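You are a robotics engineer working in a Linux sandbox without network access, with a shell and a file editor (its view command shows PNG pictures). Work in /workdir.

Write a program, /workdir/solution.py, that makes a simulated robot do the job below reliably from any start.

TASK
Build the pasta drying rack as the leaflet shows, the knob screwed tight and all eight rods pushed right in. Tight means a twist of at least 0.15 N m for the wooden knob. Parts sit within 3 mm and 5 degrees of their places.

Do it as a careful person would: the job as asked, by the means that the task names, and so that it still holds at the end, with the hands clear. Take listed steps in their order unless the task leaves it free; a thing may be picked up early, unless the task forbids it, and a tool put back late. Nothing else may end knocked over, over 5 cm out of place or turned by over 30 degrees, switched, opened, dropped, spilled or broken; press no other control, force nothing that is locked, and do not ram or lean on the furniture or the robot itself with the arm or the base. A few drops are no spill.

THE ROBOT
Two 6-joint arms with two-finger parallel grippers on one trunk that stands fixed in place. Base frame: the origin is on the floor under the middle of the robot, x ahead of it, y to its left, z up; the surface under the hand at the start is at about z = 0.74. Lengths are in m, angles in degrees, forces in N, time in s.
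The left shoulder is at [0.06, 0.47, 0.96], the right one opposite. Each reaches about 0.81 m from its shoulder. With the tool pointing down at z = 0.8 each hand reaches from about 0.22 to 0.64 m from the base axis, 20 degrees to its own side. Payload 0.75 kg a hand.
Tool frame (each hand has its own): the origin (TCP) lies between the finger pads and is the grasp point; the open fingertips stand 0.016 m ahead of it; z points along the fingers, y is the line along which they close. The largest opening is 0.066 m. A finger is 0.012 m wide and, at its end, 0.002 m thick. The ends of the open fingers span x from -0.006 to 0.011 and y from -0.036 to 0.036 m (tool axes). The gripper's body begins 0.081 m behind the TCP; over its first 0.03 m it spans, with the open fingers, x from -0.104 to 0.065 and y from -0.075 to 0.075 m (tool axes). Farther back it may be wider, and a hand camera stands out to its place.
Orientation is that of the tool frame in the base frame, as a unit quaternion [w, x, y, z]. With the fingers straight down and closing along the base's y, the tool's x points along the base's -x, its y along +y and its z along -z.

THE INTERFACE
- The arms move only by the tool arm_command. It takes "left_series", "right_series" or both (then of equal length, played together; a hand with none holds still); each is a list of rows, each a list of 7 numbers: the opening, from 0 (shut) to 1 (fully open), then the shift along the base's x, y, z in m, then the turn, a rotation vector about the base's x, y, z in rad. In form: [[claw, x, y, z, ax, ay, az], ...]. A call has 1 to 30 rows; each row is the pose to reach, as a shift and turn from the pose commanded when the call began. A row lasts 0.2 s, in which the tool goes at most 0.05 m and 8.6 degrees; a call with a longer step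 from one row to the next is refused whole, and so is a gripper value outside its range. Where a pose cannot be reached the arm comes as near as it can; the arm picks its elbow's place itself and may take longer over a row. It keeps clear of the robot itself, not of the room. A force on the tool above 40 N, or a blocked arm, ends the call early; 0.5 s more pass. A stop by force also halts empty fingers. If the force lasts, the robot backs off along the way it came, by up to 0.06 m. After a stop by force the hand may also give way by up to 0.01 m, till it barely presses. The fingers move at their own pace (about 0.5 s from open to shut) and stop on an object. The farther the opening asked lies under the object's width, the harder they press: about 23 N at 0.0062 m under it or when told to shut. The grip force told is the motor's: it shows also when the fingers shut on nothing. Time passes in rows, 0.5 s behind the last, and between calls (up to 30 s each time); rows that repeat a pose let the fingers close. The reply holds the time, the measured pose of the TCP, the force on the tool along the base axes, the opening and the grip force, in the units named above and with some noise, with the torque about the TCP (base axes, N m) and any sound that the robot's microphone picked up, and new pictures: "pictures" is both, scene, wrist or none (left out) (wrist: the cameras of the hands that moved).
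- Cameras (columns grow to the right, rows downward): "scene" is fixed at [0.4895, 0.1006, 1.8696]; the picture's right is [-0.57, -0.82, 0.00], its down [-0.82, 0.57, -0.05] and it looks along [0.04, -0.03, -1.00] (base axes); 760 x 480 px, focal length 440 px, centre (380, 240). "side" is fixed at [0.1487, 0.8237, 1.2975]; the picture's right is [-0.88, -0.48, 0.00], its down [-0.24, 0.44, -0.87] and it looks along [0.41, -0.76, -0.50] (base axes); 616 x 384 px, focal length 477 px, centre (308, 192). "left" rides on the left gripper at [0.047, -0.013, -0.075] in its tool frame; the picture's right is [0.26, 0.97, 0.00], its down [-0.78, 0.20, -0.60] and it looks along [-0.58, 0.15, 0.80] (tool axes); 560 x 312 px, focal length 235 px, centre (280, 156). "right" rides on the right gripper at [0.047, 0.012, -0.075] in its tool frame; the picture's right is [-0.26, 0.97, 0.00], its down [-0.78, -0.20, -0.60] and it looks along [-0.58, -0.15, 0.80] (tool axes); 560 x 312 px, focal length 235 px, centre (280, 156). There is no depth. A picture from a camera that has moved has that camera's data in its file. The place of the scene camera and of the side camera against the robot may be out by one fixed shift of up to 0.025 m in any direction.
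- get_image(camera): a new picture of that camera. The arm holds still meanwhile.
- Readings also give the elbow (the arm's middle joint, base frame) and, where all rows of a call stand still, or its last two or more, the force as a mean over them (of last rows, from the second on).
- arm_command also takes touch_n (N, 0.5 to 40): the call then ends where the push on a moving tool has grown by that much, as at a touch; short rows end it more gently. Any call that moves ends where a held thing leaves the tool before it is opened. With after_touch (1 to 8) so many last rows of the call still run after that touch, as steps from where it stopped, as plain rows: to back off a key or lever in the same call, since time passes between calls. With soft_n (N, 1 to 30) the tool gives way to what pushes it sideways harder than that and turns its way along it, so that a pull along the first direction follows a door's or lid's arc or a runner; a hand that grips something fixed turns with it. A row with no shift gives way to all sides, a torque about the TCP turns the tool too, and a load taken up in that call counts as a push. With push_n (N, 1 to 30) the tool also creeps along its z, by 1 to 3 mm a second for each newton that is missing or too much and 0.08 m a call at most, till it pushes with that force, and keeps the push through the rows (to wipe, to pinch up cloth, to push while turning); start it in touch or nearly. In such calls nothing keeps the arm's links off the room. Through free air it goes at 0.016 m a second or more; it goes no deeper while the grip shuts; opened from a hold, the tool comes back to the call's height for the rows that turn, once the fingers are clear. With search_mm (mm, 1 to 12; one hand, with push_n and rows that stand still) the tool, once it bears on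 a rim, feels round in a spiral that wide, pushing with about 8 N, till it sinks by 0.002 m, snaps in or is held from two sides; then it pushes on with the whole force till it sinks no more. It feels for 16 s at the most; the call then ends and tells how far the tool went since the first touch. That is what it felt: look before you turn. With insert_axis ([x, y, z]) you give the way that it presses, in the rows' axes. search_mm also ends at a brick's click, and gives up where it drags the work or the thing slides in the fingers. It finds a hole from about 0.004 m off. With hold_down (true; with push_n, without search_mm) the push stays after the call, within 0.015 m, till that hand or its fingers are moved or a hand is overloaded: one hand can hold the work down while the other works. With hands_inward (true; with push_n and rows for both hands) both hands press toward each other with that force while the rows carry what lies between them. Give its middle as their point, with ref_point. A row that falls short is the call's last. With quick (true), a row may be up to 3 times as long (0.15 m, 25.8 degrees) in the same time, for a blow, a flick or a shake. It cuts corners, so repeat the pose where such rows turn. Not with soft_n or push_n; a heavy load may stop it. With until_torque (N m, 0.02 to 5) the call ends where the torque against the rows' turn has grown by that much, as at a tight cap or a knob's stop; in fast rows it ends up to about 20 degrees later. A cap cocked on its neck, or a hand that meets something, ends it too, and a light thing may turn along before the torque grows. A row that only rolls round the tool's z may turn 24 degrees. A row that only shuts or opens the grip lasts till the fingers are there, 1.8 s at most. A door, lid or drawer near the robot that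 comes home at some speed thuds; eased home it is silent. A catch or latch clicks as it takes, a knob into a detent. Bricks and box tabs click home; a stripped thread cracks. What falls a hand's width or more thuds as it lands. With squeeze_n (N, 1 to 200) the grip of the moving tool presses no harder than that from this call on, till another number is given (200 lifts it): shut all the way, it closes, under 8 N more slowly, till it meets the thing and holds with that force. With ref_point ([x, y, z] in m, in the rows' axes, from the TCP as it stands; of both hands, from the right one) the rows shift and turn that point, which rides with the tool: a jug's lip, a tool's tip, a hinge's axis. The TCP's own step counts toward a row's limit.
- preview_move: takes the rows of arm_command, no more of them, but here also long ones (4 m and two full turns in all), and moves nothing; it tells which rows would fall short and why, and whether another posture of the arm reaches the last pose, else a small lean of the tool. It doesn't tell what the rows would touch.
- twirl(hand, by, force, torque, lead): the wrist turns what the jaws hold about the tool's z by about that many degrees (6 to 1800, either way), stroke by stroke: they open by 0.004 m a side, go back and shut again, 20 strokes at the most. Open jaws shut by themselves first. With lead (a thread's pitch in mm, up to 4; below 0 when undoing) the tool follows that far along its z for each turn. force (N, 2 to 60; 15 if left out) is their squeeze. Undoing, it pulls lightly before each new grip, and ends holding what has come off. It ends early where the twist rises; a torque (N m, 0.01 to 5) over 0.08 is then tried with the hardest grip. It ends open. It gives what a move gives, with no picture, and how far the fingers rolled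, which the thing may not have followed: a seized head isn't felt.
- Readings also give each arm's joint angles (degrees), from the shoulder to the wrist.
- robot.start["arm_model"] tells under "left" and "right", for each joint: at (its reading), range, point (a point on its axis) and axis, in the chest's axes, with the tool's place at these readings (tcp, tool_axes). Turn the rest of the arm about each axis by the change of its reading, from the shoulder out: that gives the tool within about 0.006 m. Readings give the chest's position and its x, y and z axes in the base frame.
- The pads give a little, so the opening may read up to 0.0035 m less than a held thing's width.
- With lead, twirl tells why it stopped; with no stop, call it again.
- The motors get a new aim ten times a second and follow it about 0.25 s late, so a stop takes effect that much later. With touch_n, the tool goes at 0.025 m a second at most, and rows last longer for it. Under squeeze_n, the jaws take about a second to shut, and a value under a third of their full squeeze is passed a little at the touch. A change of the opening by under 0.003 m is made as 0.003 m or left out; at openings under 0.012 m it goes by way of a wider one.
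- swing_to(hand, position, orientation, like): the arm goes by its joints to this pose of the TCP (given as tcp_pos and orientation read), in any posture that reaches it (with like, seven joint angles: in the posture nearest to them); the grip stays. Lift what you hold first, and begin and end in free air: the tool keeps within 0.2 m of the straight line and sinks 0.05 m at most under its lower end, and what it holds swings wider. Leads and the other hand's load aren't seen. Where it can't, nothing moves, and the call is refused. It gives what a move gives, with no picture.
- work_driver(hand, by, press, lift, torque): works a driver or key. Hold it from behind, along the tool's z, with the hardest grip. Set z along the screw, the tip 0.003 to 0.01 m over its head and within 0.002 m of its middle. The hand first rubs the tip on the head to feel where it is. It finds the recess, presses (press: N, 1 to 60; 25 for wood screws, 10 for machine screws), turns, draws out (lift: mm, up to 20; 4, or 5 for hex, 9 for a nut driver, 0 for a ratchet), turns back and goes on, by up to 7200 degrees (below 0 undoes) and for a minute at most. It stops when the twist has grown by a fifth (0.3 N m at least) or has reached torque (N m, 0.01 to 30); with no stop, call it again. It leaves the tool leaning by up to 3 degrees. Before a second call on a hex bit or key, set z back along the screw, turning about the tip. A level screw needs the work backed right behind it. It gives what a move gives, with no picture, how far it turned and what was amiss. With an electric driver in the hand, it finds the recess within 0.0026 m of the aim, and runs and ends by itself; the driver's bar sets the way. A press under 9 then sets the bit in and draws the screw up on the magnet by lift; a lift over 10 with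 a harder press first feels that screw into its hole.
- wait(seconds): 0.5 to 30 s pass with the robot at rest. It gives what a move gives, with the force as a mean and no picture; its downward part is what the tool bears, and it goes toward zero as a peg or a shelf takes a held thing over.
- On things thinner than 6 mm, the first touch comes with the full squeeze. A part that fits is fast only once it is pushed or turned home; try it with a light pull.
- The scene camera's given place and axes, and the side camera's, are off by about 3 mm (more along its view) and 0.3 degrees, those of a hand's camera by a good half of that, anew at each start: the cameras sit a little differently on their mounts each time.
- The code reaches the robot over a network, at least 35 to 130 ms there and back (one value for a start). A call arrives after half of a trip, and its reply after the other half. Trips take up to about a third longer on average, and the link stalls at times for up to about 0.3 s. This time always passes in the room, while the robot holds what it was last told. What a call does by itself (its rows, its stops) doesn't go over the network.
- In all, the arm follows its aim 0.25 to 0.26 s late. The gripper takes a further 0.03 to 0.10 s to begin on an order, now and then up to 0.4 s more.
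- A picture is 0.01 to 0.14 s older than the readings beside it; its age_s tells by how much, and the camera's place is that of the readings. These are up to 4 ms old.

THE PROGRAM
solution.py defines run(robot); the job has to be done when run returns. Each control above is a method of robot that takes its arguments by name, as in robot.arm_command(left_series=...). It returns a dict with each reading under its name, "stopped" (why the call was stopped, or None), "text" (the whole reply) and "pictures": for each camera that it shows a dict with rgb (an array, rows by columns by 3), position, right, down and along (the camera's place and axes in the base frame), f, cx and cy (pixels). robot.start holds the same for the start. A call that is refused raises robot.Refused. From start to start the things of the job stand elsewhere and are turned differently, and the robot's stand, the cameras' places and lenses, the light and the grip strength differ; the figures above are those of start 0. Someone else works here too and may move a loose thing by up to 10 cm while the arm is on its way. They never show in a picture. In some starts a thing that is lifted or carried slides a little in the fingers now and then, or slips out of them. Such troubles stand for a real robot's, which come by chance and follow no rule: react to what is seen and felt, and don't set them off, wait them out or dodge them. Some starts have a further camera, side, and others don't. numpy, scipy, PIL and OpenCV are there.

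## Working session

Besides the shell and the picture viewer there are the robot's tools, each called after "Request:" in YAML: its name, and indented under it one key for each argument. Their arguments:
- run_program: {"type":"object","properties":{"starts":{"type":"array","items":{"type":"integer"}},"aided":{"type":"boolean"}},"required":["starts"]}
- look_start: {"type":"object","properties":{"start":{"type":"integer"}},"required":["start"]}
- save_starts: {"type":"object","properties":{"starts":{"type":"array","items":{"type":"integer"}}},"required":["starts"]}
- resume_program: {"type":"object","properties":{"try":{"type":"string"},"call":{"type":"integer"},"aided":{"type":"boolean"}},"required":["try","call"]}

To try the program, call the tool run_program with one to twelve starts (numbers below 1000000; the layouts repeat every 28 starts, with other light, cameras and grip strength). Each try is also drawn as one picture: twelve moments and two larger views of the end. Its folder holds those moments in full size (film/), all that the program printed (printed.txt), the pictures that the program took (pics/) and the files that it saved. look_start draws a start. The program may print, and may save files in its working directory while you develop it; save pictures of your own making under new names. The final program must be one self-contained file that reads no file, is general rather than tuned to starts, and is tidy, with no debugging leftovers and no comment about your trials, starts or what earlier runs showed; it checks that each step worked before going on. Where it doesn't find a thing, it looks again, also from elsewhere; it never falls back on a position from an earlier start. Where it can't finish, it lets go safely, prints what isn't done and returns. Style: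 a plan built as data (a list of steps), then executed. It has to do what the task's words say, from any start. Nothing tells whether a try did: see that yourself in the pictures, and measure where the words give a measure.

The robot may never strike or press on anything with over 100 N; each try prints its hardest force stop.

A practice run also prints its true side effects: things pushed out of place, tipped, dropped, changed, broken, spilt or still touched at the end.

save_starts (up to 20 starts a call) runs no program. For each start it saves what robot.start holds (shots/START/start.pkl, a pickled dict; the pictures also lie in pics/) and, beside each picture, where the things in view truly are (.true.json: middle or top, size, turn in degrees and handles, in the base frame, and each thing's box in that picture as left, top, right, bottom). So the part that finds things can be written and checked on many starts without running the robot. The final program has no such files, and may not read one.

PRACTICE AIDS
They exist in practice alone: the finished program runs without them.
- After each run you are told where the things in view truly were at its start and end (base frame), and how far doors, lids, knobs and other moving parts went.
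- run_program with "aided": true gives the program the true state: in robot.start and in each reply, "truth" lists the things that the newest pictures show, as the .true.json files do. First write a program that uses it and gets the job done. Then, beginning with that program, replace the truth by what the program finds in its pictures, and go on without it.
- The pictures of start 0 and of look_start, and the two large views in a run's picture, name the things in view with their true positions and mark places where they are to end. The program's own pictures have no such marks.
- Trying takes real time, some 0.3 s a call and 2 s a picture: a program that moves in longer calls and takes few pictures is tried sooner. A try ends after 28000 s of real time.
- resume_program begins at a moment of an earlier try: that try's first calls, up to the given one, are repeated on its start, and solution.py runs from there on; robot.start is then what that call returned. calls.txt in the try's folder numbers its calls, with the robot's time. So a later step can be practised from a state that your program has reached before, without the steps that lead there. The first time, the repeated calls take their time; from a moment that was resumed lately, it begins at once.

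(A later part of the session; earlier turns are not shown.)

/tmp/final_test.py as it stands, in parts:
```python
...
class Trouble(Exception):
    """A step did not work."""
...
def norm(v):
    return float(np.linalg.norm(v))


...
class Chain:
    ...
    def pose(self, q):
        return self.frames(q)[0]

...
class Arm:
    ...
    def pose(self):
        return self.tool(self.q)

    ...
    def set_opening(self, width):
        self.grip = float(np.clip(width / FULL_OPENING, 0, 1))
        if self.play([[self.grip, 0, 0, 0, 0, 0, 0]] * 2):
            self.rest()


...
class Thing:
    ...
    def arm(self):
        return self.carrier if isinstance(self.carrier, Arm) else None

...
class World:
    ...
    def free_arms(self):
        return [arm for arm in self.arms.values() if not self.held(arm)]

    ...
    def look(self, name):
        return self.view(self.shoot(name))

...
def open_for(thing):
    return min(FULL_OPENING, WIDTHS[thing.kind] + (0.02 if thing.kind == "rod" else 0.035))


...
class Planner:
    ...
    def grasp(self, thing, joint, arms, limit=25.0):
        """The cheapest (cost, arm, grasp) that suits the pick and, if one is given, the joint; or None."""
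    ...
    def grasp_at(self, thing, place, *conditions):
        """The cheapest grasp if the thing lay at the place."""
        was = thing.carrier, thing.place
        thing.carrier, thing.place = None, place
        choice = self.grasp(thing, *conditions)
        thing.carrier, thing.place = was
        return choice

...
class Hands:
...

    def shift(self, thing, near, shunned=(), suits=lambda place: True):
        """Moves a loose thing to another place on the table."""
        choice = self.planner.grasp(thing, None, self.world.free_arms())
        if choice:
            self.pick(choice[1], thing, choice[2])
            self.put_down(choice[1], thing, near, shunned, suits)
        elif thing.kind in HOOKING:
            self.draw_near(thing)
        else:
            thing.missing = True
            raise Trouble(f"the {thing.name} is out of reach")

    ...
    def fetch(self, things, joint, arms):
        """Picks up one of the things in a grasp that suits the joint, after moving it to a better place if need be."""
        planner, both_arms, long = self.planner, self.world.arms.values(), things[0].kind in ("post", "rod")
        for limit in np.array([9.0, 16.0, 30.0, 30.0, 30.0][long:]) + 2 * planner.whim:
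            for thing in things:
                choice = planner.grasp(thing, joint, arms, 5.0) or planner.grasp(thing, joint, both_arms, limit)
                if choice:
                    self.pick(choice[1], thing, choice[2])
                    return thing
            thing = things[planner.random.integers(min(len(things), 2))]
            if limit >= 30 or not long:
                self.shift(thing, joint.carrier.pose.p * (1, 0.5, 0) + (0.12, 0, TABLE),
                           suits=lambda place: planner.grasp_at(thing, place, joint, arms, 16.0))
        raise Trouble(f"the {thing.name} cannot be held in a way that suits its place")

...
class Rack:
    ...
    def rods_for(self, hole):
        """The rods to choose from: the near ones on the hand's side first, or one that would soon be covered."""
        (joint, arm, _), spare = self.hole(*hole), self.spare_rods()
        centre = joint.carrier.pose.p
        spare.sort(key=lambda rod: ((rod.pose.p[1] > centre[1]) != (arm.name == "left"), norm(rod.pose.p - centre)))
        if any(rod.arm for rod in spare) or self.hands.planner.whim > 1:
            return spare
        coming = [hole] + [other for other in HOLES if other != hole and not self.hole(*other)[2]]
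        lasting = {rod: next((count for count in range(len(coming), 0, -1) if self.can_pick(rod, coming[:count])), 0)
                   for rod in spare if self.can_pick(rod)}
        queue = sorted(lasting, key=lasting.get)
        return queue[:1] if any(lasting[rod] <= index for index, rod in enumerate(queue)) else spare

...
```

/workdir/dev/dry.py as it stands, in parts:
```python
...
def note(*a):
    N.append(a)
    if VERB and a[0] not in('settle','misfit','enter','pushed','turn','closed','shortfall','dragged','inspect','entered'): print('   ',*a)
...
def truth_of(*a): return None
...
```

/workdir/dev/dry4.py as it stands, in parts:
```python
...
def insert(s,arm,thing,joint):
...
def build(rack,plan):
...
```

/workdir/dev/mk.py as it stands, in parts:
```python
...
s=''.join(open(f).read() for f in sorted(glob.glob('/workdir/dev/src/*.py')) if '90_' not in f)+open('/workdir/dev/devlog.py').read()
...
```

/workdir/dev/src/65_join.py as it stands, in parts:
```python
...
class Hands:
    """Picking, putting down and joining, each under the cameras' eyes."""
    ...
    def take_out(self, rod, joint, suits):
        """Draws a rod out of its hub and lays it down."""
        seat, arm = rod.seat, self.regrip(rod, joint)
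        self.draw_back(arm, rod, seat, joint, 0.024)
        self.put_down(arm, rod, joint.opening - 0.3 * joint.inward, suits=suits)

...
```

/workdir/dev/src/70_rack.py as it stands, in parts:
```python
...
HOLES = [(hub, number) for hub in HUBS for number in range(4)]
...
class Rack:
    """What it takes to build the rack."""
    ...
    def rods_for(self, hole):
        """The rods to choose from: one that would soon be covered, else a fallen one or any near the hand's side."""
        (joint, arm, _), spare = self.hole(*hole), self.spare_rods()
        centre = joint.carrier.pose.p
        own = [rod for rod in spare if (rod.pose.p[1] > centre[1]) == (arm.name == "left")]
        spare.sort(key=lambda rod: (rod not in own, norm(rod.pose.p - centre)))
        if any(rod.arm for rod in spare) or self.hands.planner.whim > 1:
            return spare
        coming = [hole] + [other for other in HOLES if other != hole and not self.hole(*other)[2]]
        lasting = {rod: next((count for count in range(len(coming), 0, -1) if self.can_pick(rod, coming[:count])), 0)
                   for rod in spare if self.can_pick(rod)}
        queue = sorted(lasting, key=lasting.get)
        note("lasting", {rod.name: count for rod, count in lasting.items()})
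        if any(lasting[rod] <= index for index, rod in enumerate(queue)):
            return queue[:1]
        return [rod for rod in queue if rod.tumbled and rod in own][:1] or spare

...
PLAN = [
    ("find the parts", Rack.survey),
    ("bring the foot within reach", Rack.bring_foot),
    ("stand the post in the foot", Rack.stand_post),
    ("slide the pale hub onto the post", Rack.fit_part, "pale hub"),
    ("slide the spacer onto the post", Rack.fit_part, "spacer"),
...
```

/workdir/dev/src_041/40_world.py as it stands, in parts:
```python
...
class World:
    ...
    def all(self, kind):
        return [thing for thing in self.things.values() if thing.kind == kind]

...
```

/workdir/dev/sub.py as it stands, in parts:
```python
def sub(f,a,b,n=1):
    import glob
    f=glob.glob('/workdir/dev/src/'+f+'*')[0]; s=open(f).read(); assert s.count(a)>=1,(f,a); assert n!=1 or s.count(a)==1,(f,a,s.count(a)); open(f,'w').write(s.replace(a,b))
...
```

```bash
cd /workdir; cd dev; PYTHONPATH=. python3 - <<'E'
from sub import *
sub('70','''        """The rods to choose from: one that would soon be covered, else a fallen one or any near the hand's side."""
''','''        """The rods to choose from: one that would soon be covered, else a fallen one, else any, the nearest first."""
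''')
sub('70','''        own = [rod for rod in spare if (rod.pose.p[1] > centre[1]) == (arm.name == "left")]
        spare.sort(key=lambda rod: (rod not in own, norm(rod.pose.p - centre)))
''','''        spare.sort(key=lambda rod: ((rod.pose.p[1] > centre[1]) != (arm.name == "left"), norm(rod.pose.p - centre)))
''')
sub('70','''[rod for rod in queue if rod.tumbled and rod in own][:1] or spare''','''[rod for rod in queue if rod.tumbled and self.hands.planner.grasp(rod, None, [arm], 12.0)][:1] or spare''')
sub('65','''    def shift(self, thing, near, shunned=(), suits=lambda place: True):
        """Moves a loose thing to another place on the table."""
        choice = self.planner.grasp(thing, None, self.world.free_arms())
''','''    def shift(self, thing, near, shunned=(), suits=lambda place: True, arms=()):
        """Moves a loose thing to another place on the table, with one of the arms if they can."""
        free = self.world.free_arms()
        choice = self.planner.grasp(thing, None, [arm for arm in free if arm in arms], 12.0)
        choice = choice or self.planner.grasp(thing, None, free)
''')
sub('65','''                           suits=lambda place: planner.grasp_at(thing, place, joint, arms, 16.0))''','''                           suits=lambda place: planner.grasp_at(thing, place, joint, arms, 16.0), arms=arms)''')
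E
cd ..; python3 dev/final.py /tmp/final_test.py | tail -1; (OMP_NUM_THREADS=1 timeout 570 python3 dev/dry4.py "[6,2]" "[0,3,7,9,10,11]" > /tmp/d4a.txt 2>&1) & (OMP_NUM_THREADS=1 timeout 570 python3 dev/dry4.py "[13,5]" "range(1,7)" > /tmp/d4b.txt 2>&1); wait; cat /tmp/d4a.txt /tmp/d4b.txt | cut -c1-200; cat dev/drop.py; cat dev/mk.py
```

```text
2655 lines; over 120: 0 over 130: 0
6 0 at 7 ([0.25, 0.08], -75) True 8 [] ['rod 2'] [] set() 36
6 3 at 4 ([0.27, -0.06], 71) True 8 [] [] [] set() 36
6 7 at 3 ([0.5, 0.01], 173) True 8 [] ['rod 1'] [9.0] set() 36
6 9 at 4 ([0.37, 0.01], 13) push rod 4 into the dark hub 7 [] ['rod 6', 'rod 2', 'rod 2', 'rod 2', 'rod 2', 'rod 2', 'rod 2', 'rod 2', 'rod 2', 'rod 2', 'rod 2', 'rod 2', 'rod 2', 'rod 2', 'rod 2', 'r
6 10 at 8 ([0.54, -0.18], 119) True 8 [] [] [] set() 33
6 11 at 5 ([0.52, -0.13], -86) True 8 [] [] [] set() 36
2 0 at 3 ([0.29, 0.18], 47) True 8 [] ['rod 3'] [5.1, 7.6] set() 41
2 3 at 7 ([0.54, 0.14], -132) True 8 [] ['rod 1'] [] set() 31
2 7 at 4 ([0.51, 0.02], -173) True 8 [('pale hub', 1)] ['rod 6'] [8.7] set() 42
2 9 at 8 ([0.31, -0.01], -14) True 8 [] ['rod 8'] [] set() 33
2 10 at 7 ([0.59, 0.18], -119) True 8 [] ['rod 1'] [] set() 30
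2 11 at 6 ([0.52, 0.05], 121) True 8 [('pale hub', 3)] ['rod 7'] [] set() 39
13 1 at 6 ([0.28, -0.03], 38) True 8 [] [] [] set() 37
13 2 at 7 ([0.27, 0.27], -97) True 8 [] [] [9.5] set() 35
13 3 at 7 ([0.31, 0.28], -23) True 8 [] ['rod 2'] [] set() 33
13 4 at 3 ([0.54, 0.23], 172) True 8 [] [] [] set() 32
13 5 at 4 ([0.28, -0.01], 18) True 8 [] [] [] set() 36
13 6 at 5 ([0.45, 0.16], -116) True 8 [] [] [] set() 34
5 1 at 2 ([0.26, -0.08], 55) True 8 [] [] [] set() 33
5 2 at 6 ([0.34, -0.02], 140) True 8 [] [] [] set() 33
5 3 at 3 ([0.27, 0.24], -90) True 8 [] ['rod 3'] [] set() 35
5 4 at 2 ([0.26, -0.11], 74) True 8 [] ['rod 5'] [] set() 33
5 5 at 7 ([0.51, 0.09], -144) True 8 [] ['rod 1'] [] set() 31
5 6 at 3 ([0.31, 0.24], 10) True 8 [] [] [] set() 33
def experiment(W):
    import sys
    R = np.random.default_rng(int(abs(W.link.reading['left_tcp_pos'][0] * 1e6 + W.link.reading['right_tcp_pos'][1] * 1e5)))
    todo = {k: int(n) + (R.random() < n % 1) for k, n in KINDS.items()}
    pick = Hands.pick
    def faulty(self, arm, thing, grasp):
        if not todo.get(thing.kind) or thing.tumbled and sys._getframe(1).f_code.co_name != 'fetch':
            pick(self, arm, thing, grasp)
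            return note('HELD', thing.name, round(thing.pose.lean / DEG), truth_of(W, thing.name))
        todo[thing.kind] -= 1
        self.take(arm, thing, grasp)
        arm.glide(arm.target.shifted(R.uniform(0.03, 0.05) * UP), 0.006)
        if R.random() < 0.6 or thing.tumbled:
            with contextlib.suppress(Trouble):
                way = unit((W.things['foot'].pose.p - arm.target.p) * (1, 1, 0)) * R.uniform(0.01, 0.04) + R.uniform(0, 0.04) * UP
                arm.glide(arm.target.shifted(way) @ Pose(R=turn(R.normal(size=3) * (20 if thing.tumbled else 8) * DEG)))
        arm.set_opening(open_for(thing)); arm.set_opening(0); arm.set_opening(0)
        W.look(arm.name); W.look('scene')
        note('DROPPED', thing.name, thing.pose.p, truth_of(W, thing.name))
        raise Trouble('dropped')
    Hands.pick = faulty
    build(Rack(W), PLAN[:UPTO])
KINDS = {'post': 0.35, 'pale hub': 0.3, 'spacer': 1.7, 'dark hub': 0.3, 'knob': 1.5}
UPTO = 8
ATTEMPTS = 9
# mk.py exp [run call] -> solution.py
import sys,glob,pickle
s=''.join(open(f).read() for f in sorted(glob.glob('/workdir/dev/src/*.py')) if '90_' not in f)+open('/workdir/dev/devlog.py').read()
if len(sys.argv)>2:
    S=pickle.load(open(sorted(glob.glob(f'/workdir/runs/{sys.argv[2]}*'))[0]+'/states.pkl','rb')); c=int(sys.argv[3])
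    s+='RESUME = '+repr({**S[c],'call':c})+'\n'
s+=open(f'/workdir/dev/{sys.argv[1]}.py').read(); compile(s,'solution.py','exec'); open('/workdir/solution.py','w').write(s)
```

```bash
cd /workdir; cat dev/full.py; cat > dev/drop2.py <<'E'
def experiment(W):
    R = np.random.default_rng(int(abs(W.link.reading['left_tcp_pos'][0] * 1e6 + W.link.reading['right_tcp_pos'][1] * 1e5)))
    S = {'n': 0, 'at': R.integers(4, 9), 'out': R.integers(3, 8) if R.random() < 0.6 else None}
    note('INJECT', S)
    align, fit = Hands.align, Rack.fit_rod
    def faulty(self, arm, thing, *a):
        if thing.kind == 'rod' and sum(r.seat is not None for r in W.all('rod')) + 1 == S['at']:
            S['at'] = 0
            arm.set_opening(open_for(thing)); arm.set_opening(0); arm.set_opening(0)
            W.look(arm.name); W.look('scene')
            note('DROPPED', thing.name, thing.pose.p, truth_of(W, thing.name))
            raise Trouble('dropped')
        return align(self, arm, thing, *a)
    def fit2(self, name, number):
        if HOLES.index((name, number)) == S['out']:
            hole = HOLES[R.integers(S['out'])]; S['out'] = None
            joint, _, rods = self.hole(*hole)
            note('TAKE OUT', hole)
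            self.emptied.insert(0, hole)
            self.hands.take_out(rods[0], joint, lambda place: True)
        fit(self, name, number)
    Hands.align = faulty
    build(Rack(W), [(s[0], fit2, *s[2:]) if s[1] is fit else s for s in PLAN])
ATTEMPTS = 7
E
rm -rf dev/src_041; cp -r dev/src dev/src_041; python3 dev/mk.py drop2
```

```text
def experiment(W):
    done = [title for title, *_ in PLAN].index(RESUME['tag']) + 1 if RESUME and RESUME['tag'] in [t for t, *_ in PLAN] else FROM
    build(Rack(W), PLAN[done:UPTO])
FROM, UPTO = 0, None
ATTEMPTS = 6
```

Request:
run_program:
  starts: [296,297,298,299,300,301,302,303,304,314,316,321]
  aided: true

```text
start 296: the program ran to its end; ended at 3080 s after 1519 calls; force stops 0; side effects: none; picture: runs/041_start296/film.png
truly, at the start (base frame, m): marble foot middle [0.449, 0.121, 0.752], turned -176.0 degrees; square post middle [0.669, 0.369, 0.886], turned -112.0 degrees; pale hub middle [0.521, -0.156, 0.753], turned -179.0 degrees; green spacer middle [0.572, -0.075, 0.751], turned 160.0 degrees; dark hub middle [0.61, 0.214, 0.753], turned 159.0 degrees; rod middle [0.408, 0.422, 0.76], turned -118.0 degrees; rod middle [0.389, 0.387, 0.76], turned -118.0 degrees; rod middle [0.371, 0.351, 0.76], turned -118.0 degrees; rod middle [0.352, 0.316, 0.76], turned -118.0 degrees; rod middle [0.358, -0.154, 0.76], turned -82.0 degrees; rod middle [0.364, -0.193, 0.76], turned -82.0 degrees; rod middle [0.37, -0.233, 0.76], turned -82.0 degrees; rod middle [0.375, -0.273, 0.76], turned -82.0 degrees; wooden knob middle [0.716, -0.229, 0.755], turned 179.0 degrees; rod rest middle [0.38, 0.369, 0.749], turned -118.0 degrees; rod rest middle [0.367, -0.213, 0.749], turned -82.0 degrees
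truly, at the end (base frame, m): marble foot middle [0.294, 0.064, 0.752], turned -179.0 degrees; square post middle [0.294, 0.065, 0.88], turned -89.0 degrees; pale hub middle [0.294, 0.065, 0.942], turned -179.0 degrees; green spacer middle [0.294, 0.064, 0.966], turned -179.0 degrees; dark hub middle [0.294, 0.065, 0.99], turned 136.0 degrees; rod middle [0.363, 0.134, 0.986], turned 135.0 degrees; rod middle [0.225, 0.134, 0.986], turned -135.0 degrees; rod middle [0.196, 0.063, 0.938], turned -90.0 degrees; rod middle [0.292, 0.163, 0.938], turned -172.0 degrees; rod middle [0.225, -0.005, 0.987], turned 135.0 degrees; rod middle [0.295, -0.034, 0.939], turned 176.0 degrees; rod middle [0.365, -0.004, 0.986], turned -140.0 degrees; rod middle [0.392, 0.067, 0.938], turned 93.0 degrees; wooden knob middle [0.294, 0.065, 1.018], turned -149.0 degrees; rod rest middle [0.379, 0.364, 0.749], turned -119.0 degrees
The knob is down, with a twist of 0.37 N m as read at the wrist.
Mishap in the step 'push rod 4 into the pale hub': dropped.
Mishap in the step 'push rod 1 into the dark hub': the fingers did not close on the rod 6.
Mishap in the step 'push rod 1 into the dark hub': the fingers did not close on the rod 6.
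Mishap in the step 'push rod 2 into the dark hub': the right arm was stopped in row 7 (right hand): the held thing left the tool.
Mishap in the step 'push rod 3 into the dark hub': the fingers have no room at the rod 6.
Mishap in the step 'push rod 3 into the dark hub': the fingers did not close on the rod 6.
Mishap in the step 'push rod 3 into the dark hub': the fingers did not close on the rod 6.
Mishap in the step 'push rod 3 into the dark hub': the rod 6 is not where it was.
Mishap in the step 'push rod 3 into the dark hub': the fingers did not close on the rod 6.
Mishap in the step 'push rod 3 into the dark hub': the fingers did not close on the rod 6.
Mishap in the step 'push rod 4 into the dark hub': the fingers did not close on the rod 6.
Mishap in the step 'push rod 4 into the dark hub': the fingers have no room at the rod 6.
Mishap in the step 'push rod 4 into the dark hub': the rod 6 is out of reach.
Mishap in the step 'push rod 4 into the dark hub': the fingers have no room at the rod 6.
Mishap in the step 'push rod 4 into the dark hub': the fingers have no room at the rod 6.
The rack is built.

start 297: the program ran to its end; ended at 2503 s after 1220 calls; force stops 0; side effects: none; picture: runs/041_start297/film.png
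truly, at the start (base frame, m): marble foot middle [0.533, 0.077, 0.752], turned 148.0 degrees; square post middle [0.77, 0.233, 0.886], turned -63.0 degrees; pale hub middle [0.479, -0.084, 0.753], turned 88.0 degrees; green spacer middle [0.755, -0.407, 0.751], turned -179.0 degrees; dark hub middle [0.756, 0.415, 0.753], turned -125.0 degrees; rod middle [0.504, 0.405, 0.76], turned -89.0 degrees; rod middle [0.504, 0.365, 0.76], turned -89.0 degrees; rod middle [0.504, 0.325, 0.76], turned -89.0 degrees; rod middle [0.505, 0.285, 0.76], turned -89.0 degrees; rod middle [0.507, -0.219, 0.76], turned -126.0 degrees; rod middle [0.483, -0.251, 0.76], turned -126.0 degrees; rod middle [0.46, -0.283, 0.76], turned -126.0 degrees; rod middle [0.436, -0.315, 0.76], turned -126.0 degrees; wooden knob middle [0.689, -0.371, 0.755], turned -85.0 degrees; rod rest middle [0.471, -0.267, 0.749], turned -126.0 degrees
truly, at the end (base frame, m): marble foot middle [0.322, 0.075, 0.752], turned 150.0 degrees; square post middle [0.322, 0.075, 0.88], turned -120.0 degrees; pale hub middle [0.322, 0.076, 0.942], turned 150.0 degrees; green spacer middle [0.322, 0.075, 0.966], turned -120.0 degrees; dark hub middle [0.322, 0.076, 0.99], turned -165.0 degrees; rod middle [0.429, 0.248, 0.746], turned -85.0 degrees; rod middle [0.272, 0.088, 0.77], turned 175.0 degrees; rod middle [0.238, 0.126, 0.938], turned -128.0 degrees; rod middle [0.374, 0.159, 0.938], turned 149.0 degrees; rod middle [0.272, -0.009, 0.938], turned -119.0 degrees; rod middle [0.298, 0.171, 0.987], turned -165.0 degrees; rod middle [0.408, 0.029, 0.938], turned -112.0 degrees; rod middle [0.348, -0.019, 0.988], turned -166.0 degrees; wooden knob middle [0.322, 0.075, 1.018], turned -98.0 degrees; rod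 rest middle [0.505, 0.341, 0.749], turned -90.0 degrees
The knob is down, with a twist of 0.34 N m as read at the wrist.
Mishap in the step 'push rod 2 into the dark hub': the left arm was stopped in row 5 (left hand): the held thing left the tool.
Mishap in the step 'push rod 2 into the dark hub': the rod 6 is not in its place.
Mishap in the step 'push rod 2 into the dark hub': the rod 6 is not where it was.
Mishap in the step 'push rod 2 into the dark hub': the rod 3 is not where it was.
Mishap in the step 'push rod 2 into the dark hub': the rod 3 is nowhere to be seen.
Mishap in the step 'push rod 2 into the dark hub': the rod 3 is nowhere to be seen.
Mishap in the step 'push rod 3 into the dark hub': dropped.
Mishap in the step 'push rod 3 into the dark hub': the fingers did not close on the rod 5.
Mishap in the step 'push rod 3 into the dark hub': the rod 4 is not where it was.
Mishap in the step 'push rod 3 into the dark hub': the rod 6 cannot be reached in its place.
Mishap in the step 'push rod 3 into the dark hub': the rod 6 cannot be reached in its place.
Mishap in the step 'push rod 3 into the dark hub': the rod 6 cannot be reached in its place.
Mishap in the step 'push rod 3 into the dark hub': the rod 6 cannot be reached in its place.
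Not done: push rod 3 into the dark hub; push rod 4 into the dark hub; check rod 1 of the pale hub; check rod 1 of the dark hub; check rod 3 of the pale hub; check rod 3 of the dark hub; check rod 2 of the pale hub; check rod 2 of the dark hub; check rod 4 of the pale hub; check rod 4 of the dark hub.

start 298: the program ran to its end; ended at 1999 s after 1016 calls; force stops 0; side effects: none; picture: runs/041_start298/film.png
truly, at the start (base frame, m): marble foot middle [0.529, -0.018, 0.752], turned 21.0 degrees; square post middle [0.643, 0.297, 0.886], turned -89.0 degrees; pale hub middle [0.775, -0.367, 0.753], turned -133.0 degrees; green spacer middle [0.657, -0.326, 0.751], turned -4.0 degrees; dark hub middle [0.542, 0.16, 0.753], turned 46.0 degrees; rod middle [0.459, 0.394, 0.76], turned -101.0 degrees; rod middle [0.452, 0.355, 0.76], turned -101.0 degrees; rod middle [0.444, 0.315, 0.76], turned -101.0 degrees; rod middle [0.437, 0.276, 0.76], turned -101.0 degrees; rod middle [0.461, -0.212, 0.76], turned -98.0 degrees; rod middle [0.456, -0.251, 0.76], turned -98.0 degrees; rod middle [0.45, -0.291, 0.76], turned -98.0 degrees; rod middle [0.445, -0.33, 0.76], turned -98.0 degrees; wooden knob middle [0.438, -0.401, 0.755], turned -66.0 degrees; rod rest middle [0.453, -0.271, 0.749], turned -98.0 degrees; rod rest middle [0.448, 0.335, 0.749], turned -101.0 degrees
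truly, at the end (base frame, m): marble foot middle [0.325, 0.073, 0.752], turned 25.0 degrees; square post middle [0.325, 0.073, 0.88], turned -65.0 degrees; pale hub middle [0.326, 0.073, 0.942], turned -155.0 degrees; green spacer middle [0.325, 0.073, 0.966], turned 25.0 degrees; dark hub middle [0.326, 0.073, 0.99], turned -20.0 degrees; rod middle [0.233, 0.106, 0.986], turned -110.0 degrees; rod middle [0.36, 0.165, 0.986], turned -21.0 degrees; rod middle [0.416, 0.113, 0.939], turned 115.0 degrees; rod middle [0.283, 0.162, 0.938], turned -153.0 degrees; rod middle [0.366, -0.017, 0.938], turned -157.0 degrees; rod middle [0.236, 0.031, 0.938], turned 115.0 degrees; rod middle [0.291, -0.019, 0.986], turned 160.0 degrees; rod middle [0.418, 0.038, 0.986], turned -114.0 degrees; wooden knob middle [0.325, 0.073, 1.018], turned -85.0 degrees; rod rest middle [0.446, 0.325, 0.749], turned -102.0 degrees
The knob is down, with a twist of 0.42 N m as read at the wrist.
Mishap in the step 'push rod 4 into the dark hub': dropped.
The rack is built.

start 299: the program ran to its end; ended at 1442 s after 749 calls; force stops 0; side effects: none; picture: runs/041_start299/film.png
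truly, at the start (base frame, m): marble foot middle [0.444, -0.04, 0.752], turned 20.0 degrees; square post middle [0.695, 0.266, 0.886], turned -56.0 degrees; pale hub middle [0.545, -0.466, 0.753], turned 135.0 degrees; green spacer middle [0.58, -0.104, 0.751], turned 108.0 degrees; dark hub middle [0.486, 0.482, 0.753], turned -96.0 degrees; rod middle [0.376, 0.358, 0.76], turned -95.0 degrees; rod middle [0.373, 0.318, 0.76], turned -95.0 degrees; rod middle [0.37, 0.278, 0.76], turned -95.0 degrees; rod middle [0.367, 0.238, 0.76], turned -95.0 degrees; rod middle [0.429, -0.234, 0.76], turned -103.0 degrees; rod middle [0.42, -0.273, 0.76], turned -103.0 degrees; rod middle [0.411, -0.312, 0.76], turned -103.0 degrees; rod middle [0.402, -0.351, 0.76], turned -103.0 degrees; wooden knob middle [0.65, -0.469, 0.755], turned 132.0 degrees; rod rest middle [0.416, -0.292, 0.749], turned -103.0 degrees; rod rest middle [0.372, 0.298, 0.749], turned -95.0 degrees
truly, at the end (base frame, m): marble foot middle [0.322, -0.08, 0.752], turned 20.0 degrees; square post middle [0.322, -0.079, 0.88], turned -70.0 degrees; pale hub middle [0.321, -0.079, 0.942], turned 109.0 degrees; green spacer middle [0.321, -0.079, 0.966], turned 110.0 degrees; dark hub middle [0.321, -0.079, 0.99], turned -26.0 degrees; rod middle [0.377, 0.36, 0.76], turned -94.0 degrees; rod middle [0.623, -0.056, 0.746], turned 158.0 degrees; rod middle [0.415, -0.048, 0.938], turned 101.0 degrees; rod middle [0.291, 0.014, 0.938], turned 19.0 degrees; rod middle [0.353, -0.172, 0.938], turned -161.0 degrees; rod middle [0.228, -0.111, 0.938], turned -65.0 degrees; rod middle [0.411, -0.312, 0.76], turned -103.0 degrees; rod middle [0.402, -0.351, 0.76], turned -103.0 degrees; wooden knob middle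 [0.322, -0.079, 1.018], turned -179.0 degrees; rod rest middle [0.372, 0.3, 0.749], turned -95.0 degrees; rod rest middle [0.416, -0.293, 0.749], turned -103.0 degrees
The knob is down, with a twist of 0.35 N m as read at the wrist.
Mishap in the step 'push rod 1 into the dark hub': dropped.
Mishap in the step 'push rod 1 into the dark hub': the fingers have no room at the rod 3.
Mishap in the step 'push rod 1 into the dark hub': the fingers did not close on the rod 3.
Mishap in the step 'push rod 1 into the dark hub': the rod 3 is not where it was.
Mishap in the step 'push rod 1 into the dark hub': the fingers have no room at the rod 3.
Mishap in the step 'push rod 1 into the dark hub': the fingers did not close on the rod 3.
Mishap in the step 'push rod 1 into the dark hub': the fingers have no room at the rod 3.
Not done: push rod 1 into the dark hub; push rod 2 into the dark hub; push rod 3 into the dark hub; push rod 4 into the dark hub; check rod 1 of the pale hub; check rod 1 of the dark hub; check rod 3 of the pale hub; check rod 3 of the dark hub; check rod 2 of the pale hub; check rod 2 of the dark hub; check rod 4 of the pale hub; check rod 4 of the dark hub.

start 300: the program ran to its end; ended at 1182 s after 531 calls; force stops 1, the hardest at 51 N; side effects: none; picture: runs/041_start300/film.png
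truly, at the start (base frame, m): marble foot middle [0.593, 0.068, 0.752], turned 126.0 degrees; square post middle [0.687, 0.382, 0.886], turned -83.0 degrees; pale hub middle [0.376, 0.037, 0.753], turned 38.0 degrees; green spacer middle [0.435, -0.039, 0.751], turned -24.0 degrees; dark hub middle [0.766, 0.534, 0.753], turned 119.0 degrees; rod middle [0.469, 0.388, 0.76], turned -105.0 degrees; rod middle [0.458, 0.349, 0.76], turned -105.0 degrees; rod middle [0.448, 0.31, 0.76], turned -105.0 degrees; rod middle [0.437, 0.272, 0.76], turned -105.0 degrees; rod middle [0.544, -0.156, 0.76], turned -93.0 degrees; rod middle [0.542, -0.196, 0.76], turned -93.0 degrees; rod middle [0.54, -0.236, 0.76], turned -93.0 degrees; rod middle [0.537, -0.276, 0.76], turned -93.0 degrees; wooden knob middle [0.673, -0.316, 0.755], turned -82.0 degrees; rod rest middle [0.541, -0.216, 0.749], turned -93.0 degrees; rod rest middle [0.453, 0.33, 0.749], turned -105.0 degrees
truly, at the end (base frame, m): marble foot middle [0.314, 0.067, 0.752], turned 108.0 degrees; square post middle [0.503, -0.02, 0.768], turned -134.0 degrees; pale hub middle [0.552, -0.066, 0.776], turned -134.0 degrees; green spacer middle [0.571, -0.083, 0.779], turned 46.0 degrees; dark hub middle [0.59, -0.101, 0.782], turned 36.0 degrees; rod middle [0.469, 0.388, 0.76], turned -105.0 degrees; rod middle [0.458, 0.349, 0.76], turned -105.0 degrees; rod middle [0.448, 0.31, 0.76], turned -105.0 degrees; rod middle [0.437, 0.272, 0.76], turned -105.0 degrees; rod middle [0.545, -0.157, 0.76], turned -93.0 degrees; rod middle [0.542, -0.196, 0.76], turned -93.0 degrees; rod middle [0.54, -0.236, 0.76], turned -93.0 degrees; rod middle [0.537, -0.276, 0.76], turned -93.0 degrees; wooden knob middle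 [0.354, -0.066, 0.756], turned 35.0 degrees; rod rest middle [0.453, 0.33, 0.749], turned -105.0 degrees
Mishap in the step 'stand the post in the foot': the post and its place are not both to be seen.
Mishap in the step 'set the knob on the post': the post has been moved.
Mishap in the step 'set the knob on the post': the knob and its place are not both to be seen.
Mishap in the step 'set the knob on the post': the knob and its place are not both to be seen.
Mishap in the step 'set the knob on the post': the right arm was stopped in row 18 (right hand): the force on the tool passed its limit at 51 N (the readings are from after the stop).
Mishap in the step 'set the knob on the post': the knob and its place are not both to be seen.
Mishap in the step 'set the knob on the post': the knob and its place are not both to be seen.
Mishap in the step 'set the knob on the post': the knob and its place are not both to be seen.
Not done: set the knob on the post; screw the knob tight; push rod 1 into the pale hub; push rod 2 into the pale hub; push rod 3 into the pale hub; push rod 4 into the pale hub; push rod 1 into the dark hub; push rod 2 into the dark hub; push rod 3 into the dark hub; push rod 4 into the dark hub; check rod 1 of the pale hub; check rod 1 of the dark hub; check rod 3 of the pale hub; check rod 3 of the dark hub; check rod 2 of the pale hub; check rod 2 of the dark hub; check rod 4 of the pale hub; check rod 4 of the dark hub.

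start 301: the program ran to its end; ended at 2063 s after 1066 calls; force stops 0; side effects: none; picture: runs/041_start301/film.png
truly, at the start (base frame, m): marble foot middle [0.454, 0.031, 0.752], turned 100.0 degrees; square post middle [0.661, 0.225, 0.886], turned -106.0 degrees; pale hub middle [0.608, 0.029, 0.753], turned -100.0 degrees; green spacer middle [0.551, -0.506, 0.751], turned -32.0 degrees; dark hub middle [0.686, 0.336, 0.753], turned -12.0 degrees; rod middle [0.412, 0.3, 0.76], turned -86.0 degrees; rod middle [0.415, 0.26, 0.76], turned -86.0 degrees; rod middle [0.418, 0.22, 0.76], turned -86.0 degrees; rod middle [0.421, 0.181, 0.76], turned -86.0 degrees; rod middle [0.545, -0.185, 0.76], turned -79.0 degrees; rod middle [0.553, -0.224, 0.76], turned -79.0 degrees; rod middle [0.561, -0.264, 0.76], turned -79.0 degrees; rod middle [0.569, -0.303, 0.76], turned -79.0 degrees; wooden knob middle [0.622, -0.526, 0.755], turned 140.0 degrees; rod rest middle [0.557, -0.244, 0.749], turned -79.0 degrees; rod rest middle [0.417, 0.24, 0.749], turned -86.0 degrees
truly, at the end (base frame, m): marble foot middle [0.322, -0.075, 0.752], turned 94.0 degrees; square post middle [0.322, -0.075, 0.88], turned -176.0 degrees; pale hub middle [0.323, -0.075, 0.942], turned -176.0 degrees; green spacer middle [0.322, -0.075, 0.966], turned 4.0 degrees; dark hub middle [0.322, -0.075, 0.99], turned -42.0 degrees; rod middle [0.417, 0.302, 0.76], turned 95.0 degrees; rod middle [0.39, -0.003, 0.986], turned -43.0 degrees; rod middle [0.42, -0.068, 0.939], turned -178.0 degrees; rod middle [0.317, 0.023, 0.938], turned 9.0 degrees; rod middle [0.327, -0.173, 0.938], turned 3.0 degrees; rod middle [0.224, -0.078, 0.938], turned -89.0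 degrees; rod middle [0.258, -0.149, 0.986], turned -42.0 degrees; rod middle [0.25, -0.009, 0.986], turned -131.0 degrees; wooden knob middle [0.322, -0.075, 1.018], turned -176.0 degrees
The knob is down, with a twist of 0.39 N m as read at the wrist.
Mishap in the step 'push rod 3 into the dark hub': dropped.
Mishap in the step 'push rod 3 into the dark hub': the fingers did not close on the rod 1.
Mishap in the step 'push rod 4 into the dark hub': the fingers have no room at the rod 1.
Mishap in the step 'push rod 4 into the dark hub': the rod 1 is not where it was.
Mishap in the step 'push rod 4 into the dark hub': the rod 1 cannot be held in a way that suits its place.
Mishap in the step 'push rod 4 into the dark hub': the rod 1 cannot be held in a way that suits its place.
Mishap in the step 'push rod 4 into the dark hub': the rod 1 cannot be held in a way that suits its place.
Mishap in the step 'push rod 4 into the dark hub': the rod 1 cannot be held in a way that suits its place.
Mishap in the step 'push rod 4 into the dark hub': the rod 1 cannot be held in a way that suits its place.
Not done: push rod 4 into the dark hub; check rod 1 of the pale hub; check rod 1 of the dark hub; check rod 3 of the pale hub; check rod 3 of the dark hub; check rod 2 of the pale hub; check rod 2 of the dark hub; check rod 4 of the pale hub; check rod 4 of the dark hub.

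start 302: the program ran to its end; ended at 1861 s after 968 calls; force stops 0; side effects: none; picture: runs/041_start302/film.png
truly, at the start (base frame, m): marble foot middle [0.401, -0.042, 0.752], turned -22.0 degrees; square post middle [0.663, 0.269, 0.886], turned -65.0 degrees; pale hub middle [0.645, -0.372, 0.753], turned -170.0 degrees; green spacer middle [0.509, -0.438, 0.751], turned -67.0 degrees; dark hub middle [0.436, 0.164, 0.753], turned -155.0 degrees; rod middle [0.451, 0.363, 0.76], turned -87.0 degrees; rod middle [0.453, 0.323, 0.76], turned -87.0 degrees; rod middle [0.455, 0.283, 0.76], turned -87.0 degrees; rod middle [0.458, 0.244, 0.76], turned -87.0 degrees; rod middle [0.419, -0.238, 0.76], turned -70.0 degrees; rod middle [0.433, -0.275, 0.76], turned -70.0 degrees; rod middle [0.447, -0.313, 0.76], turned -70.0 degrees; rod middle [0.461, -0.35, 0.76], turned -70.0 degrees; wooden knob middle [0.75, -0.425, 0.755], turned 118.0 degrees; rod rest middle [0.44, -0.294, 0.749], turned -70.0 degrees; rod rest middle [0.454, 0.303, 0.749], turned -87.0 degrees
truly, at the end (base frame, m): marble foot middle [0.355, -0.09, 0.752], turned -23.0 degrees; square post middle [0.355, -0.09, 0.88], turned -113.0 degrees; pale hub middle [0.355, -0.09, 0.942], turned 157.0 degrees; green spacer middle [0.355, -0.09, 0.966], turned 157.0 degrees; dark hub middle [0.355, -0.09, 0.99], turned 112.0 degrees; rod middle [0.445, -0.05, 0.986], turned 122.0 degrees; rod middle [0.317, 0.001, 0.986], turned -150.0 degrees; rod middle [0.264, -0.054, 0.938], turned -113.0 degrees; rod middle [0.395, 0.0, 0.938], turned 157.0 degrees; rod middle [0.316, -0.18, 0.938], turned -23.0 degrees; rod middle [0.446, -0.126, 0.938], turned 68.0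 degrees; rod middle [0.395, -0.18, 0.986], turned 23.0 degrees; rod middle [0.264, -0.127, 0.987], turned -68.0 degrees; wooden knob middle [0.355, -0.09, 1.018], turned 141.0 degrees; rod rest middle [0.455, 0.302, 0.749], turned -87.0 degrees; rod rest middle [0.439, -0.29, 0.749], turned -69.0 degrees
Mishap in the step 'bring the foot within reach': the foot did not come along.
The knob is down, with a twist of 0.30 N m as read at the wrist.
Mishap in the step 'push rod 2 into the dark hub': dropped.
Mishap in the step 'push rod 2 into the dark hub': the fingers have no room at the rod 6.
Mishap in the step 'push rod 2 into the dark hub': the fingers did not close on the rod 6.
The rack is built.

start 303: the program ran to its end; ended at 2069 s after 1058 calls; force stops 1, the hardest at 40 N; side effects: none; picture: runs/041_start303/film.png
truly, at the start (base frame, m): marble foot middle [0.45, 0.011, 0.752], turned 103.0 degrees; square post middle [0.651, 0.288, 0.886], turned -79.0 degrees; pale hub middle [0.678, -0.143, 0.753], turned -133.0 degrees; green spacer middle [0.547, -0.187, 0.751], turned 98.0 degrees; dark hub middle [0.637, 0.054, 0.753], turned 122.0 degrees; rod middle [0.509, 0.387, 0.76], turned -118.0 degrees; rod middle [0.491, 0.352, 0.76], turned -118.0 degrees; rod middle [0.472, 0.317, 0.76], turned -118.0 degrees; rod middle [0.453, 0.281, 0.76], turned -118.0 degrees; rod middle [0.398, -0.135, 0.76], turned -110.0 degrees; rod middle [0.384, -0.172, 0.76], turned -110.0 degrees; rod middle [0.371, -0.21, 0.76], turned -110.0 degrees; rod middle [0.357, -0.248, 0.76], turned -110.0 degrees; wooden knob middle [0.601, -0.346, 0.755], turned 19.0 degrees; rod rest middle [0.377, -0.191, 0.749], turned -110.0 degrees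; rod rest middle [0.481, 0.334, 0.749], turned -118.0 degrees
truly, at the end (base frame, m): marble foot middle [0.318, 0.074, 0.752], turned 104.0 degrees; square post middle [0.318, 0.074, 0.88], turned -166.0 degrees; pale hub middle [0.318, 0.074, 0.942], turned -76.0 degrees; green spacer middle [0.318, 0.073, 0.966], turned 105.0 degrees; dark hub middle [0.318, 0.074, 0.99], turned 59.0 degrees; rod middle [0.285, 0.093, 0.77], turned 2.0 degrees; rod middle [0.37, 0.157, 0.986], turned 147.0 degrees; rod middle [0.414, 0.096, 0.939], turned 104.0 degrees; rod middle [0.451, 0.278, 0.76], turned 62.0 degrees; rod middle [0.342, -0.022, 0.938], turned 14.0 degrees; rod middle [0.222, 0.051, 0.938], turned 104.0 degrees; rod middle [0.267, -0.011, 0.986], turned 149.0 degrees; rod middle [0.235, 0.127, 0.986], turned 58.0 degrees; wooden knob middle [0.318, 0.074, 1.018], turned -30.0 degrees; rod rest middle [0.479, 0.33, 0.749], turned -118.0 degrees
The knob is down, with a twist of 0.31 N m as read at the wrist.
Mishap in the step 'push rod 1 into the dark hub': the left arm was stopped in row 9 (left hand): the held thing left the tool.
Mishap in the step 'push rod 3 into the dark hub': dropped.
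Mishap in the step 'push rod 3 into the dark hub': the fingers did not close on the rod 4.
Mishap in the step 'push rod 4 into the dark hub': the fingers did not close on the rod 4.
Mishap in the step 'push rod 4 into the dark hub': the rod 4 is not where it was.
Mishap in the step 'push rod 4 into the dark hub': the fingers did not close on the rod 4.
Mishap in the step 'push rod 4 into the dark hub': the fingers did not close on the rod 4.
Mishap in the step 'push rod 4 into the dark hub': the fingers did not close on the rod 4.
Mishap in the step 'push rod 4 into the dark hub': the fingers have no room at the rod 4.
Mishap in the step 'push rod 4 into the dark hub': the rod 4 is not in its place.
Not done: push rod 4 into the dark hub; check rod 1 of the pale hub; check rod 1 of the dark hub; check rod 3 of the pale hub; check rod 3 of the dark hub; check rod 2 of the pale hub; check rod 2 of the dark hub; check rod 4 of the pale hub; check rod 4 of the dark hub.

start 304: the program ran to its end; ended at 2103 s after 1042 calls; force stops 0; side effects: none; picture: runs/041_start304/film.png
truly, at the start (base frame, m): marble foot middle [0.514, -0.046, 0.752], turned -21.0 degrees; square post middle [0.665, 0.252, 0.886], turned -81.0 degrees; pale hub middle [0.576, -0.317, 0.753], turned 83.0 degrees; green spacer middle [0.688, -0.347, 0.751], turned 89.0 degrees; dark hub middle [0.434, 0.142, 0.753], turned -133.0 degrees; rod middle [0.436, 0.378, 0.76], turned -80.0 degrees; rod middle [0.443, 0.338, 0.76], turned -80.0 degrees; rod middle [0.45, 0.299, 0.76], turned -80.0 degrees; rod middle [0.457, 0.26, 0.76], turned -80.0 degrees; rod middle [0.392, -0.211, 0.76], turned -82.0 degrees; rod middle [0.398, -0.251, 0.76], turned -82.0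 degrees; rod middle [0.403, -0.291, 0.76], turned -82.0 degrees; rod middle [0.408, -0.33, 0.76], turned -82.0 degrees; wooden knob middle [0.493, -0.422, 0.755], turned -115.0 degrees; rod rest middle [0.4, -0.271, 0.749], turned -82.0 degrees; rod rest middle [0.446, 0.319, 0.749], turned -80.0 degrees
truly, at the end (base frame, m): marble foot middle [0.32, -0.075, 0.752], turned -26.0 degrees; square post middle [0.32, -0.075, 0.88], turned 154.0 degrees; pale hub middle [0.32, -0.075, 0.942], turned -27.0 degrees; green spacer middle [0.32, -0.074, 0.966], turned 154.0 degrees; dark hub middle [0.32, -0.075, 0.99], turned -71.0 degrees; rod middle [0.414, -0.045, 0.986], turned 109.0 degrees; rod middle [0.289, 0.019, 0.986], turned -160.0 degrees; rod middle [0.232, -0.031, 0.938], turned 63.0 degrees; rod middle [0.366, 0.013, 0.938], turned -27.0 degrees; rod middle [0.4, -0.204, 0.76], turned 66.0 degrees; rod middle [0.408, -0.12, 0.938], turned 60.0 degrees; rod middle [0.352, -0.168, 0.986], turned 19.0 degrees; rod middle [0.404, -0.22, 0.764], turned -95.0 degrees; wooden knob middle [0.32, -0.075, 1.018], turned -131.0 degrees; rod rest middle [0.446, 0.319, 0.749], turned -80.0 degrees; rod rest middle [0.425, -0.281, 0.749], turned -116.0 degrees
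The knob is down, with a twist of 0.37 N m as read at the wrist.
Mishap in the step 'push rod 4 into the dark hub': dropped.
Mishap in the step 'push rod 4 into the dark hub': the fingers did not close on the rod 8.
Mishap in the step 'push rod 4 into the dark hub': the rod 8 is out of reach.
Mishap in the step 'push rod 4 into the dark hub': the rod 8 is out of reach.
Mishap in the step 'push rod 4 into the dark hub': the fingers did not close on the rod 8.
Mishap in the step 'push rod 4 into the dark hub': the right arm was stopped in row 7 (right hand): the held thing left the tool.
Mishap in the step 'push rod 4 into the dark hub': the rod 5 is not where it was.
Not done: push rod 4 into the dark hub; check rod 1 of the pale hub; check rod 1 of the dark hub; check rod 3 of the pale hub; check rod 3 of the dark hub; check rod 2 of the pale hub; check rod 2 of the dark hub; check rod 4 of the pale hub; check rod 4 of the dark hub.

start 314: the program ran to its end; ended at 1789 s after 869 calls; force stops 0; side effects: none; picture: runs/041_start314/film.png
truly, at the start (base frame, m): marble foot middle [0.383, -0.108, 0.752], turned -178.0 degrees; square post middle [0.671, 0.243, 0.886], turned -117.0 degrees; pale hub middle [0.628, -0.408, 0.753], turned 89.0 degrees; green spacer middle [0.593, -0.167, 0.751], turned 148.0 degrees; dark hub middle [0.656, 0.352, 0.753], turned -95.0 degrees; rod middle [0.344, 0.192, 0.76], turned -76.0 degrees; rod middle [0.354, 0.153, 0.76], turned -76.0 degrees; rod middle [0.364, 0.114, 0.76], turned -76.0 degrees; rod middle [0.374, 0.076, 0.76], turned -76.0 degrees; rod middle [0.466, -0.255, 0.76], turned -97.0 degrees; rod middle [0.461, -0.295, 0.76], turned -97.0 degrees; rod middle [0.456, -0.335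, 0.76], turned -97.0 degrees; rod middle [0.451, -0.374, 0.76], turned -97.0 degrees; wooden knob middle [0.682, -0.478, 0.755], turned 134.0 degrees; rod rest middle [0.359, 0.134, 0.749], turned -76.0 degrees; rod rest middle [0.459, -0.315, 0.749], turned -97.0 degrees
truly, at the end (base frame, m): marble foot middle [0.383, -0.108, 0.752], turned -178.0 degrees; square post middle [0.351, -0.074, 0.813], turned 165.0 degrees; pale hub middle [0.316, -0.116, 0.842], turned -15.0 degrees; green spacer middle [0.302, -0.133, 0.853], turned 115.0 degrees; dark hub middle [0.289, -0.149, 0.864], turned -129.0 degrees; rod middle [0.395, -0.137, 0.9], turned -128.0 degrees; rod middle [0.34, 0.188, 0.76], turned 105.0 degrees; rod middle [0.46, -0.295, 0.76], turned -97.0 degrees; rod middle [0.283, -0.044, 0.899], turned 69.0 degrees; rod middle [0.351, -0.191, 0.788], turned 170.0 degrees; rod middle [0.236, -0.094, 0.788], turned -113.0 degrees; rod middle [0.457, -0.335, 0.76], turned 83.0 degrees; rod middle [0.451, -0.375, 0.76], turned -97.0 degrees; wooden knob middle [0.272, -0.168, 0.878], turned -153.0 degrees; rod rest middle [0.459, -0.315, 0.749], turned -97.0 degrees
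The knob is down, with a twist of 0.29 N m as read at the wrist.
Mishap in the step 'push rod 4 into the pale hub': dropped.
Mishap in the step 'push rod 4 into the pale hub': the rod 7 is not where it was.
Mishap in the step 'push rod 2 into the dark hub': the right hand cannot reach there.
Mishap in the step 'push rod 2 into the dark hub': the rod 3 has to be held in another way.
Mishap in the step 'push rod 2 into the dark hub': the rod 2 and its place are not both to be seen.
Mishap in the step 'push rod 2 into the dark hub': the rod 2 and its place are not both to be seen.
Mishap in the step 'push rod 2 into the dark hub': the left hand cannot reach there.
Mishap in the step 'push rod 2 into the dark hub': the rod 2 and its place are not both to be seen.
Mishap in the step 'push rod 2 into the dark hub': the rod 2 and its place are not both to be seen.
Not done: push rod 2 into the dark hub; push rod 3 into the dark hub; push rod 4 into the dark hub; check rod 1 of the pale hub; check rod 1 of the dark hub; check rod 3 of the pale hub; check rod 3 of the dark hub; check rod 2 of the pale hub; check rod 2 of the dark hub; check rod 4 of the pale hub; check rod 4 of the dark hub.

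start 316: the program ran to its end; ended at 1840 s after 948 calls; force stops 0; side effects: none; picture: runs/041_start316/film.png
truly, at the start (base frame, m): marble foot middle [0.531, 0.158, 0.752], turned -106.0 degrees; square post middle [0.666, 0.385, 0.886], turned -95.0 degrees; pale hub middle [0.577, -0.175, 0.753], turned -24.0 degrees; green spacer middle [0.615, -0.323, 0.751], turned -69.0 degrees; dark hub middle [0.662, 0.516, 0.753], turned 111.0 degrees; rod middle [0.485, 0.441, 0.76], turned -87.0 degrees; rod middle [0.487, 0.401, 0.76], turned -87.0 degrees; rod middle [0.489, 0.361, 0.76], turned -87.0 degrees; rod middle [0.491, 0.321, 0.76], turned -87.0 degrees; rod middle [0.377, -0.118, 0.76], turned -78.0 degrees; rod middle [0.386, -0.157, 0.76], turned -78.0 degrees; rod middle [0.394, -0.197, 0.76], turned -78.0 degrees; rod middle [0.402, -0.236, 0.76], turned -78.0 degrees; wooden knob middle [0.672, -0.299, 0.755], turned 126.0 degrees; rod rest middle [0.39, -0.177, 0.749], turned -78.0 degrees
truly, at the end (base frame, m): marble foot middle [0.318, 0.078, 0.752], turned -109.0 degrees; square post middle [0.318, 0.078, 0.88], turned 161.0 degrees; pale hub middle [0.318, 0.077, 0.942], turned -19.0 degrees; green spacer middle [0.318, 0.078, 0.966], turned -18.0 degrees; dark hub middle [0.318, 0.077, 0.99], turned 116.0 degrees; rod middle [0.406, 0.12, 0.986], turned 117.0 degrees; rod middle [0.274, 0.166, 0.986], turned -154.0 degrees; rod middle [0.225, 0.11, 0.938], turned -109.0 degrees; rod middle [0.35, 0.171, 0.938], turned 162.0 degrees; rod middle [0.283, -0.015, 0.938], turned -20.0 degrees; rod middle [0.411, 0.048, 0.938], turned 71.0 degrees; rod middle [0.363, -0.01, 0.986], turned 28.0 degrees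; rod middle [0.229, 0.036, 0.986], turned -64.0 degrees; wooden knob middle [0.318, 0.078, 1.018], turned 170.0 degrees; rod rest middle [0.488, 0.379, 0.749], turned -88.0 degrees
The knob is down, with a twist of 0.36 N m as read at the wrist.
Mishap in the step 'push rod 2 into the dark hub': dropped.
The rack is built.

start 321: the program ran to its end; ended at 1749 s after 899 calls; force stops 0; side effects: none; picture: runs/041_start321/film.png
truly, at the start (base frame, m): marble foot middle [0.529, 0.175, 0.752], turned 12.0 degrees; square post middle [0.661, 0.485, 0.886], turned -119.0 degrees; pale hub middle [0.619, -0.017, 0.753], turned 86.0 degrees; green spacer middle [0.422, -0.217, 0.751], turned 12.0 degrees; dark hub middle [0.5, 0.578, 0.753], turned 45.0 degrees; rod middle [0.417, 0.443, 0.76], turned -73.0 degrees; rod middle [0.429, 0.405, 0.76], turned -73.0 degrees; rod middle [0.441, 0.367, 0.76], turned -73.0 degrees; rod middle [0.453, 0.329, 0.76], turned -73.0 degrees; rod middle [0.429, 0.009, 0.76], turned -63.0 degrees; rod middle [0.447, -0.027, 0.76], turned -63.0 degrees; rod middle [0.466, -0.062, 0.76], turned -63.0 degrees; rod middle [0.484, -0.098, 0.76], turned -63.0 degrees; wooden knob middle [0.737, -0.189, 0.755], turned -109.0 degrees; rod rest middle [0.435, 0.386, 0.749], turned -73.0 degrees; rod rest middle [0.457, -0.045, 0.749], turned -63.0 degrees
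truly, at the end (base frame, m): marble foot middle [0.325, 0.111, 0.752], turned 16.0 degrees; square post middle [0.325, 0.111, 0.88], turned -74.0 degrees; pale hub middle [0.324, 0.111, 0.942], turned 105.0 degrees; green spacer middle [0.324, 0.111, 0.966], turned 15.0 degrees; dark hub middle [0.324, 0.111, 0.99], turned 60.0 degrees; rod middle [0.444, 0.037, 0.768], turned 62.0 degrees; rod middle [0.238, 0.157, 0.987], turned -119.0 degrees; rod middle [0.375, 0.196, 0.986], turned 150.0 degrees; rod middle [0.419, 0.135, 0.939], turned -74.0 degrees; rod middle [0.298, 0.206, 0.938], turned 107.0 degrees; rod middle [0.353, 0.017, 0.939], turned 16.0 degrees; rod middle [0.229, 0.086, 0.938], turned -75.0 degrees; rod middle [0.276, 0.025, 0.986], turned -29.0 degrees; wooden knob middle [0.324, 0.111, 1.018], turned 55.0 degrees; rod rest middle [0.435, 0.386, 0.749], turned -72.0 degrees
Mishap in the step 'set the knob on the post': the fingers have no room at the knob.
The knob is down, with a twist of 0.30 N m as read at the wrist.
Mishap in the step 'push rod 4 into the dark hub': dropped.
Mishap in the step 'push rod 4 into the dark hub': the rod 4 is not where it was.
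Mishap in the step 'push rod 4 into the dark hub': the rod 4 is not where it was.
Mishap in the step 'push rod 4 into the dark hub': the rod 4 is not where it was.
Mishap in the step 'push rod 4 into the dark hub': the rod 4 is not where it was.
Mishap in the step 'push rod 4 into the dark hub': the rod 4 is not where it was.
Mishap in the step 'push rod 4 into the dark hub': the rod 4 is not where it was.
Not done: push rod 4 into the dark hub; check rod 1 of the pale hub; check rod 1 of the dark hub; check rod 3 of the pale hub; check rod 3 of the dark hub; check rod 2 of the pale hub; check rod 2 of the dark hub; check rod 4 of the pale hub; check rod 4 of the dark hub.
```

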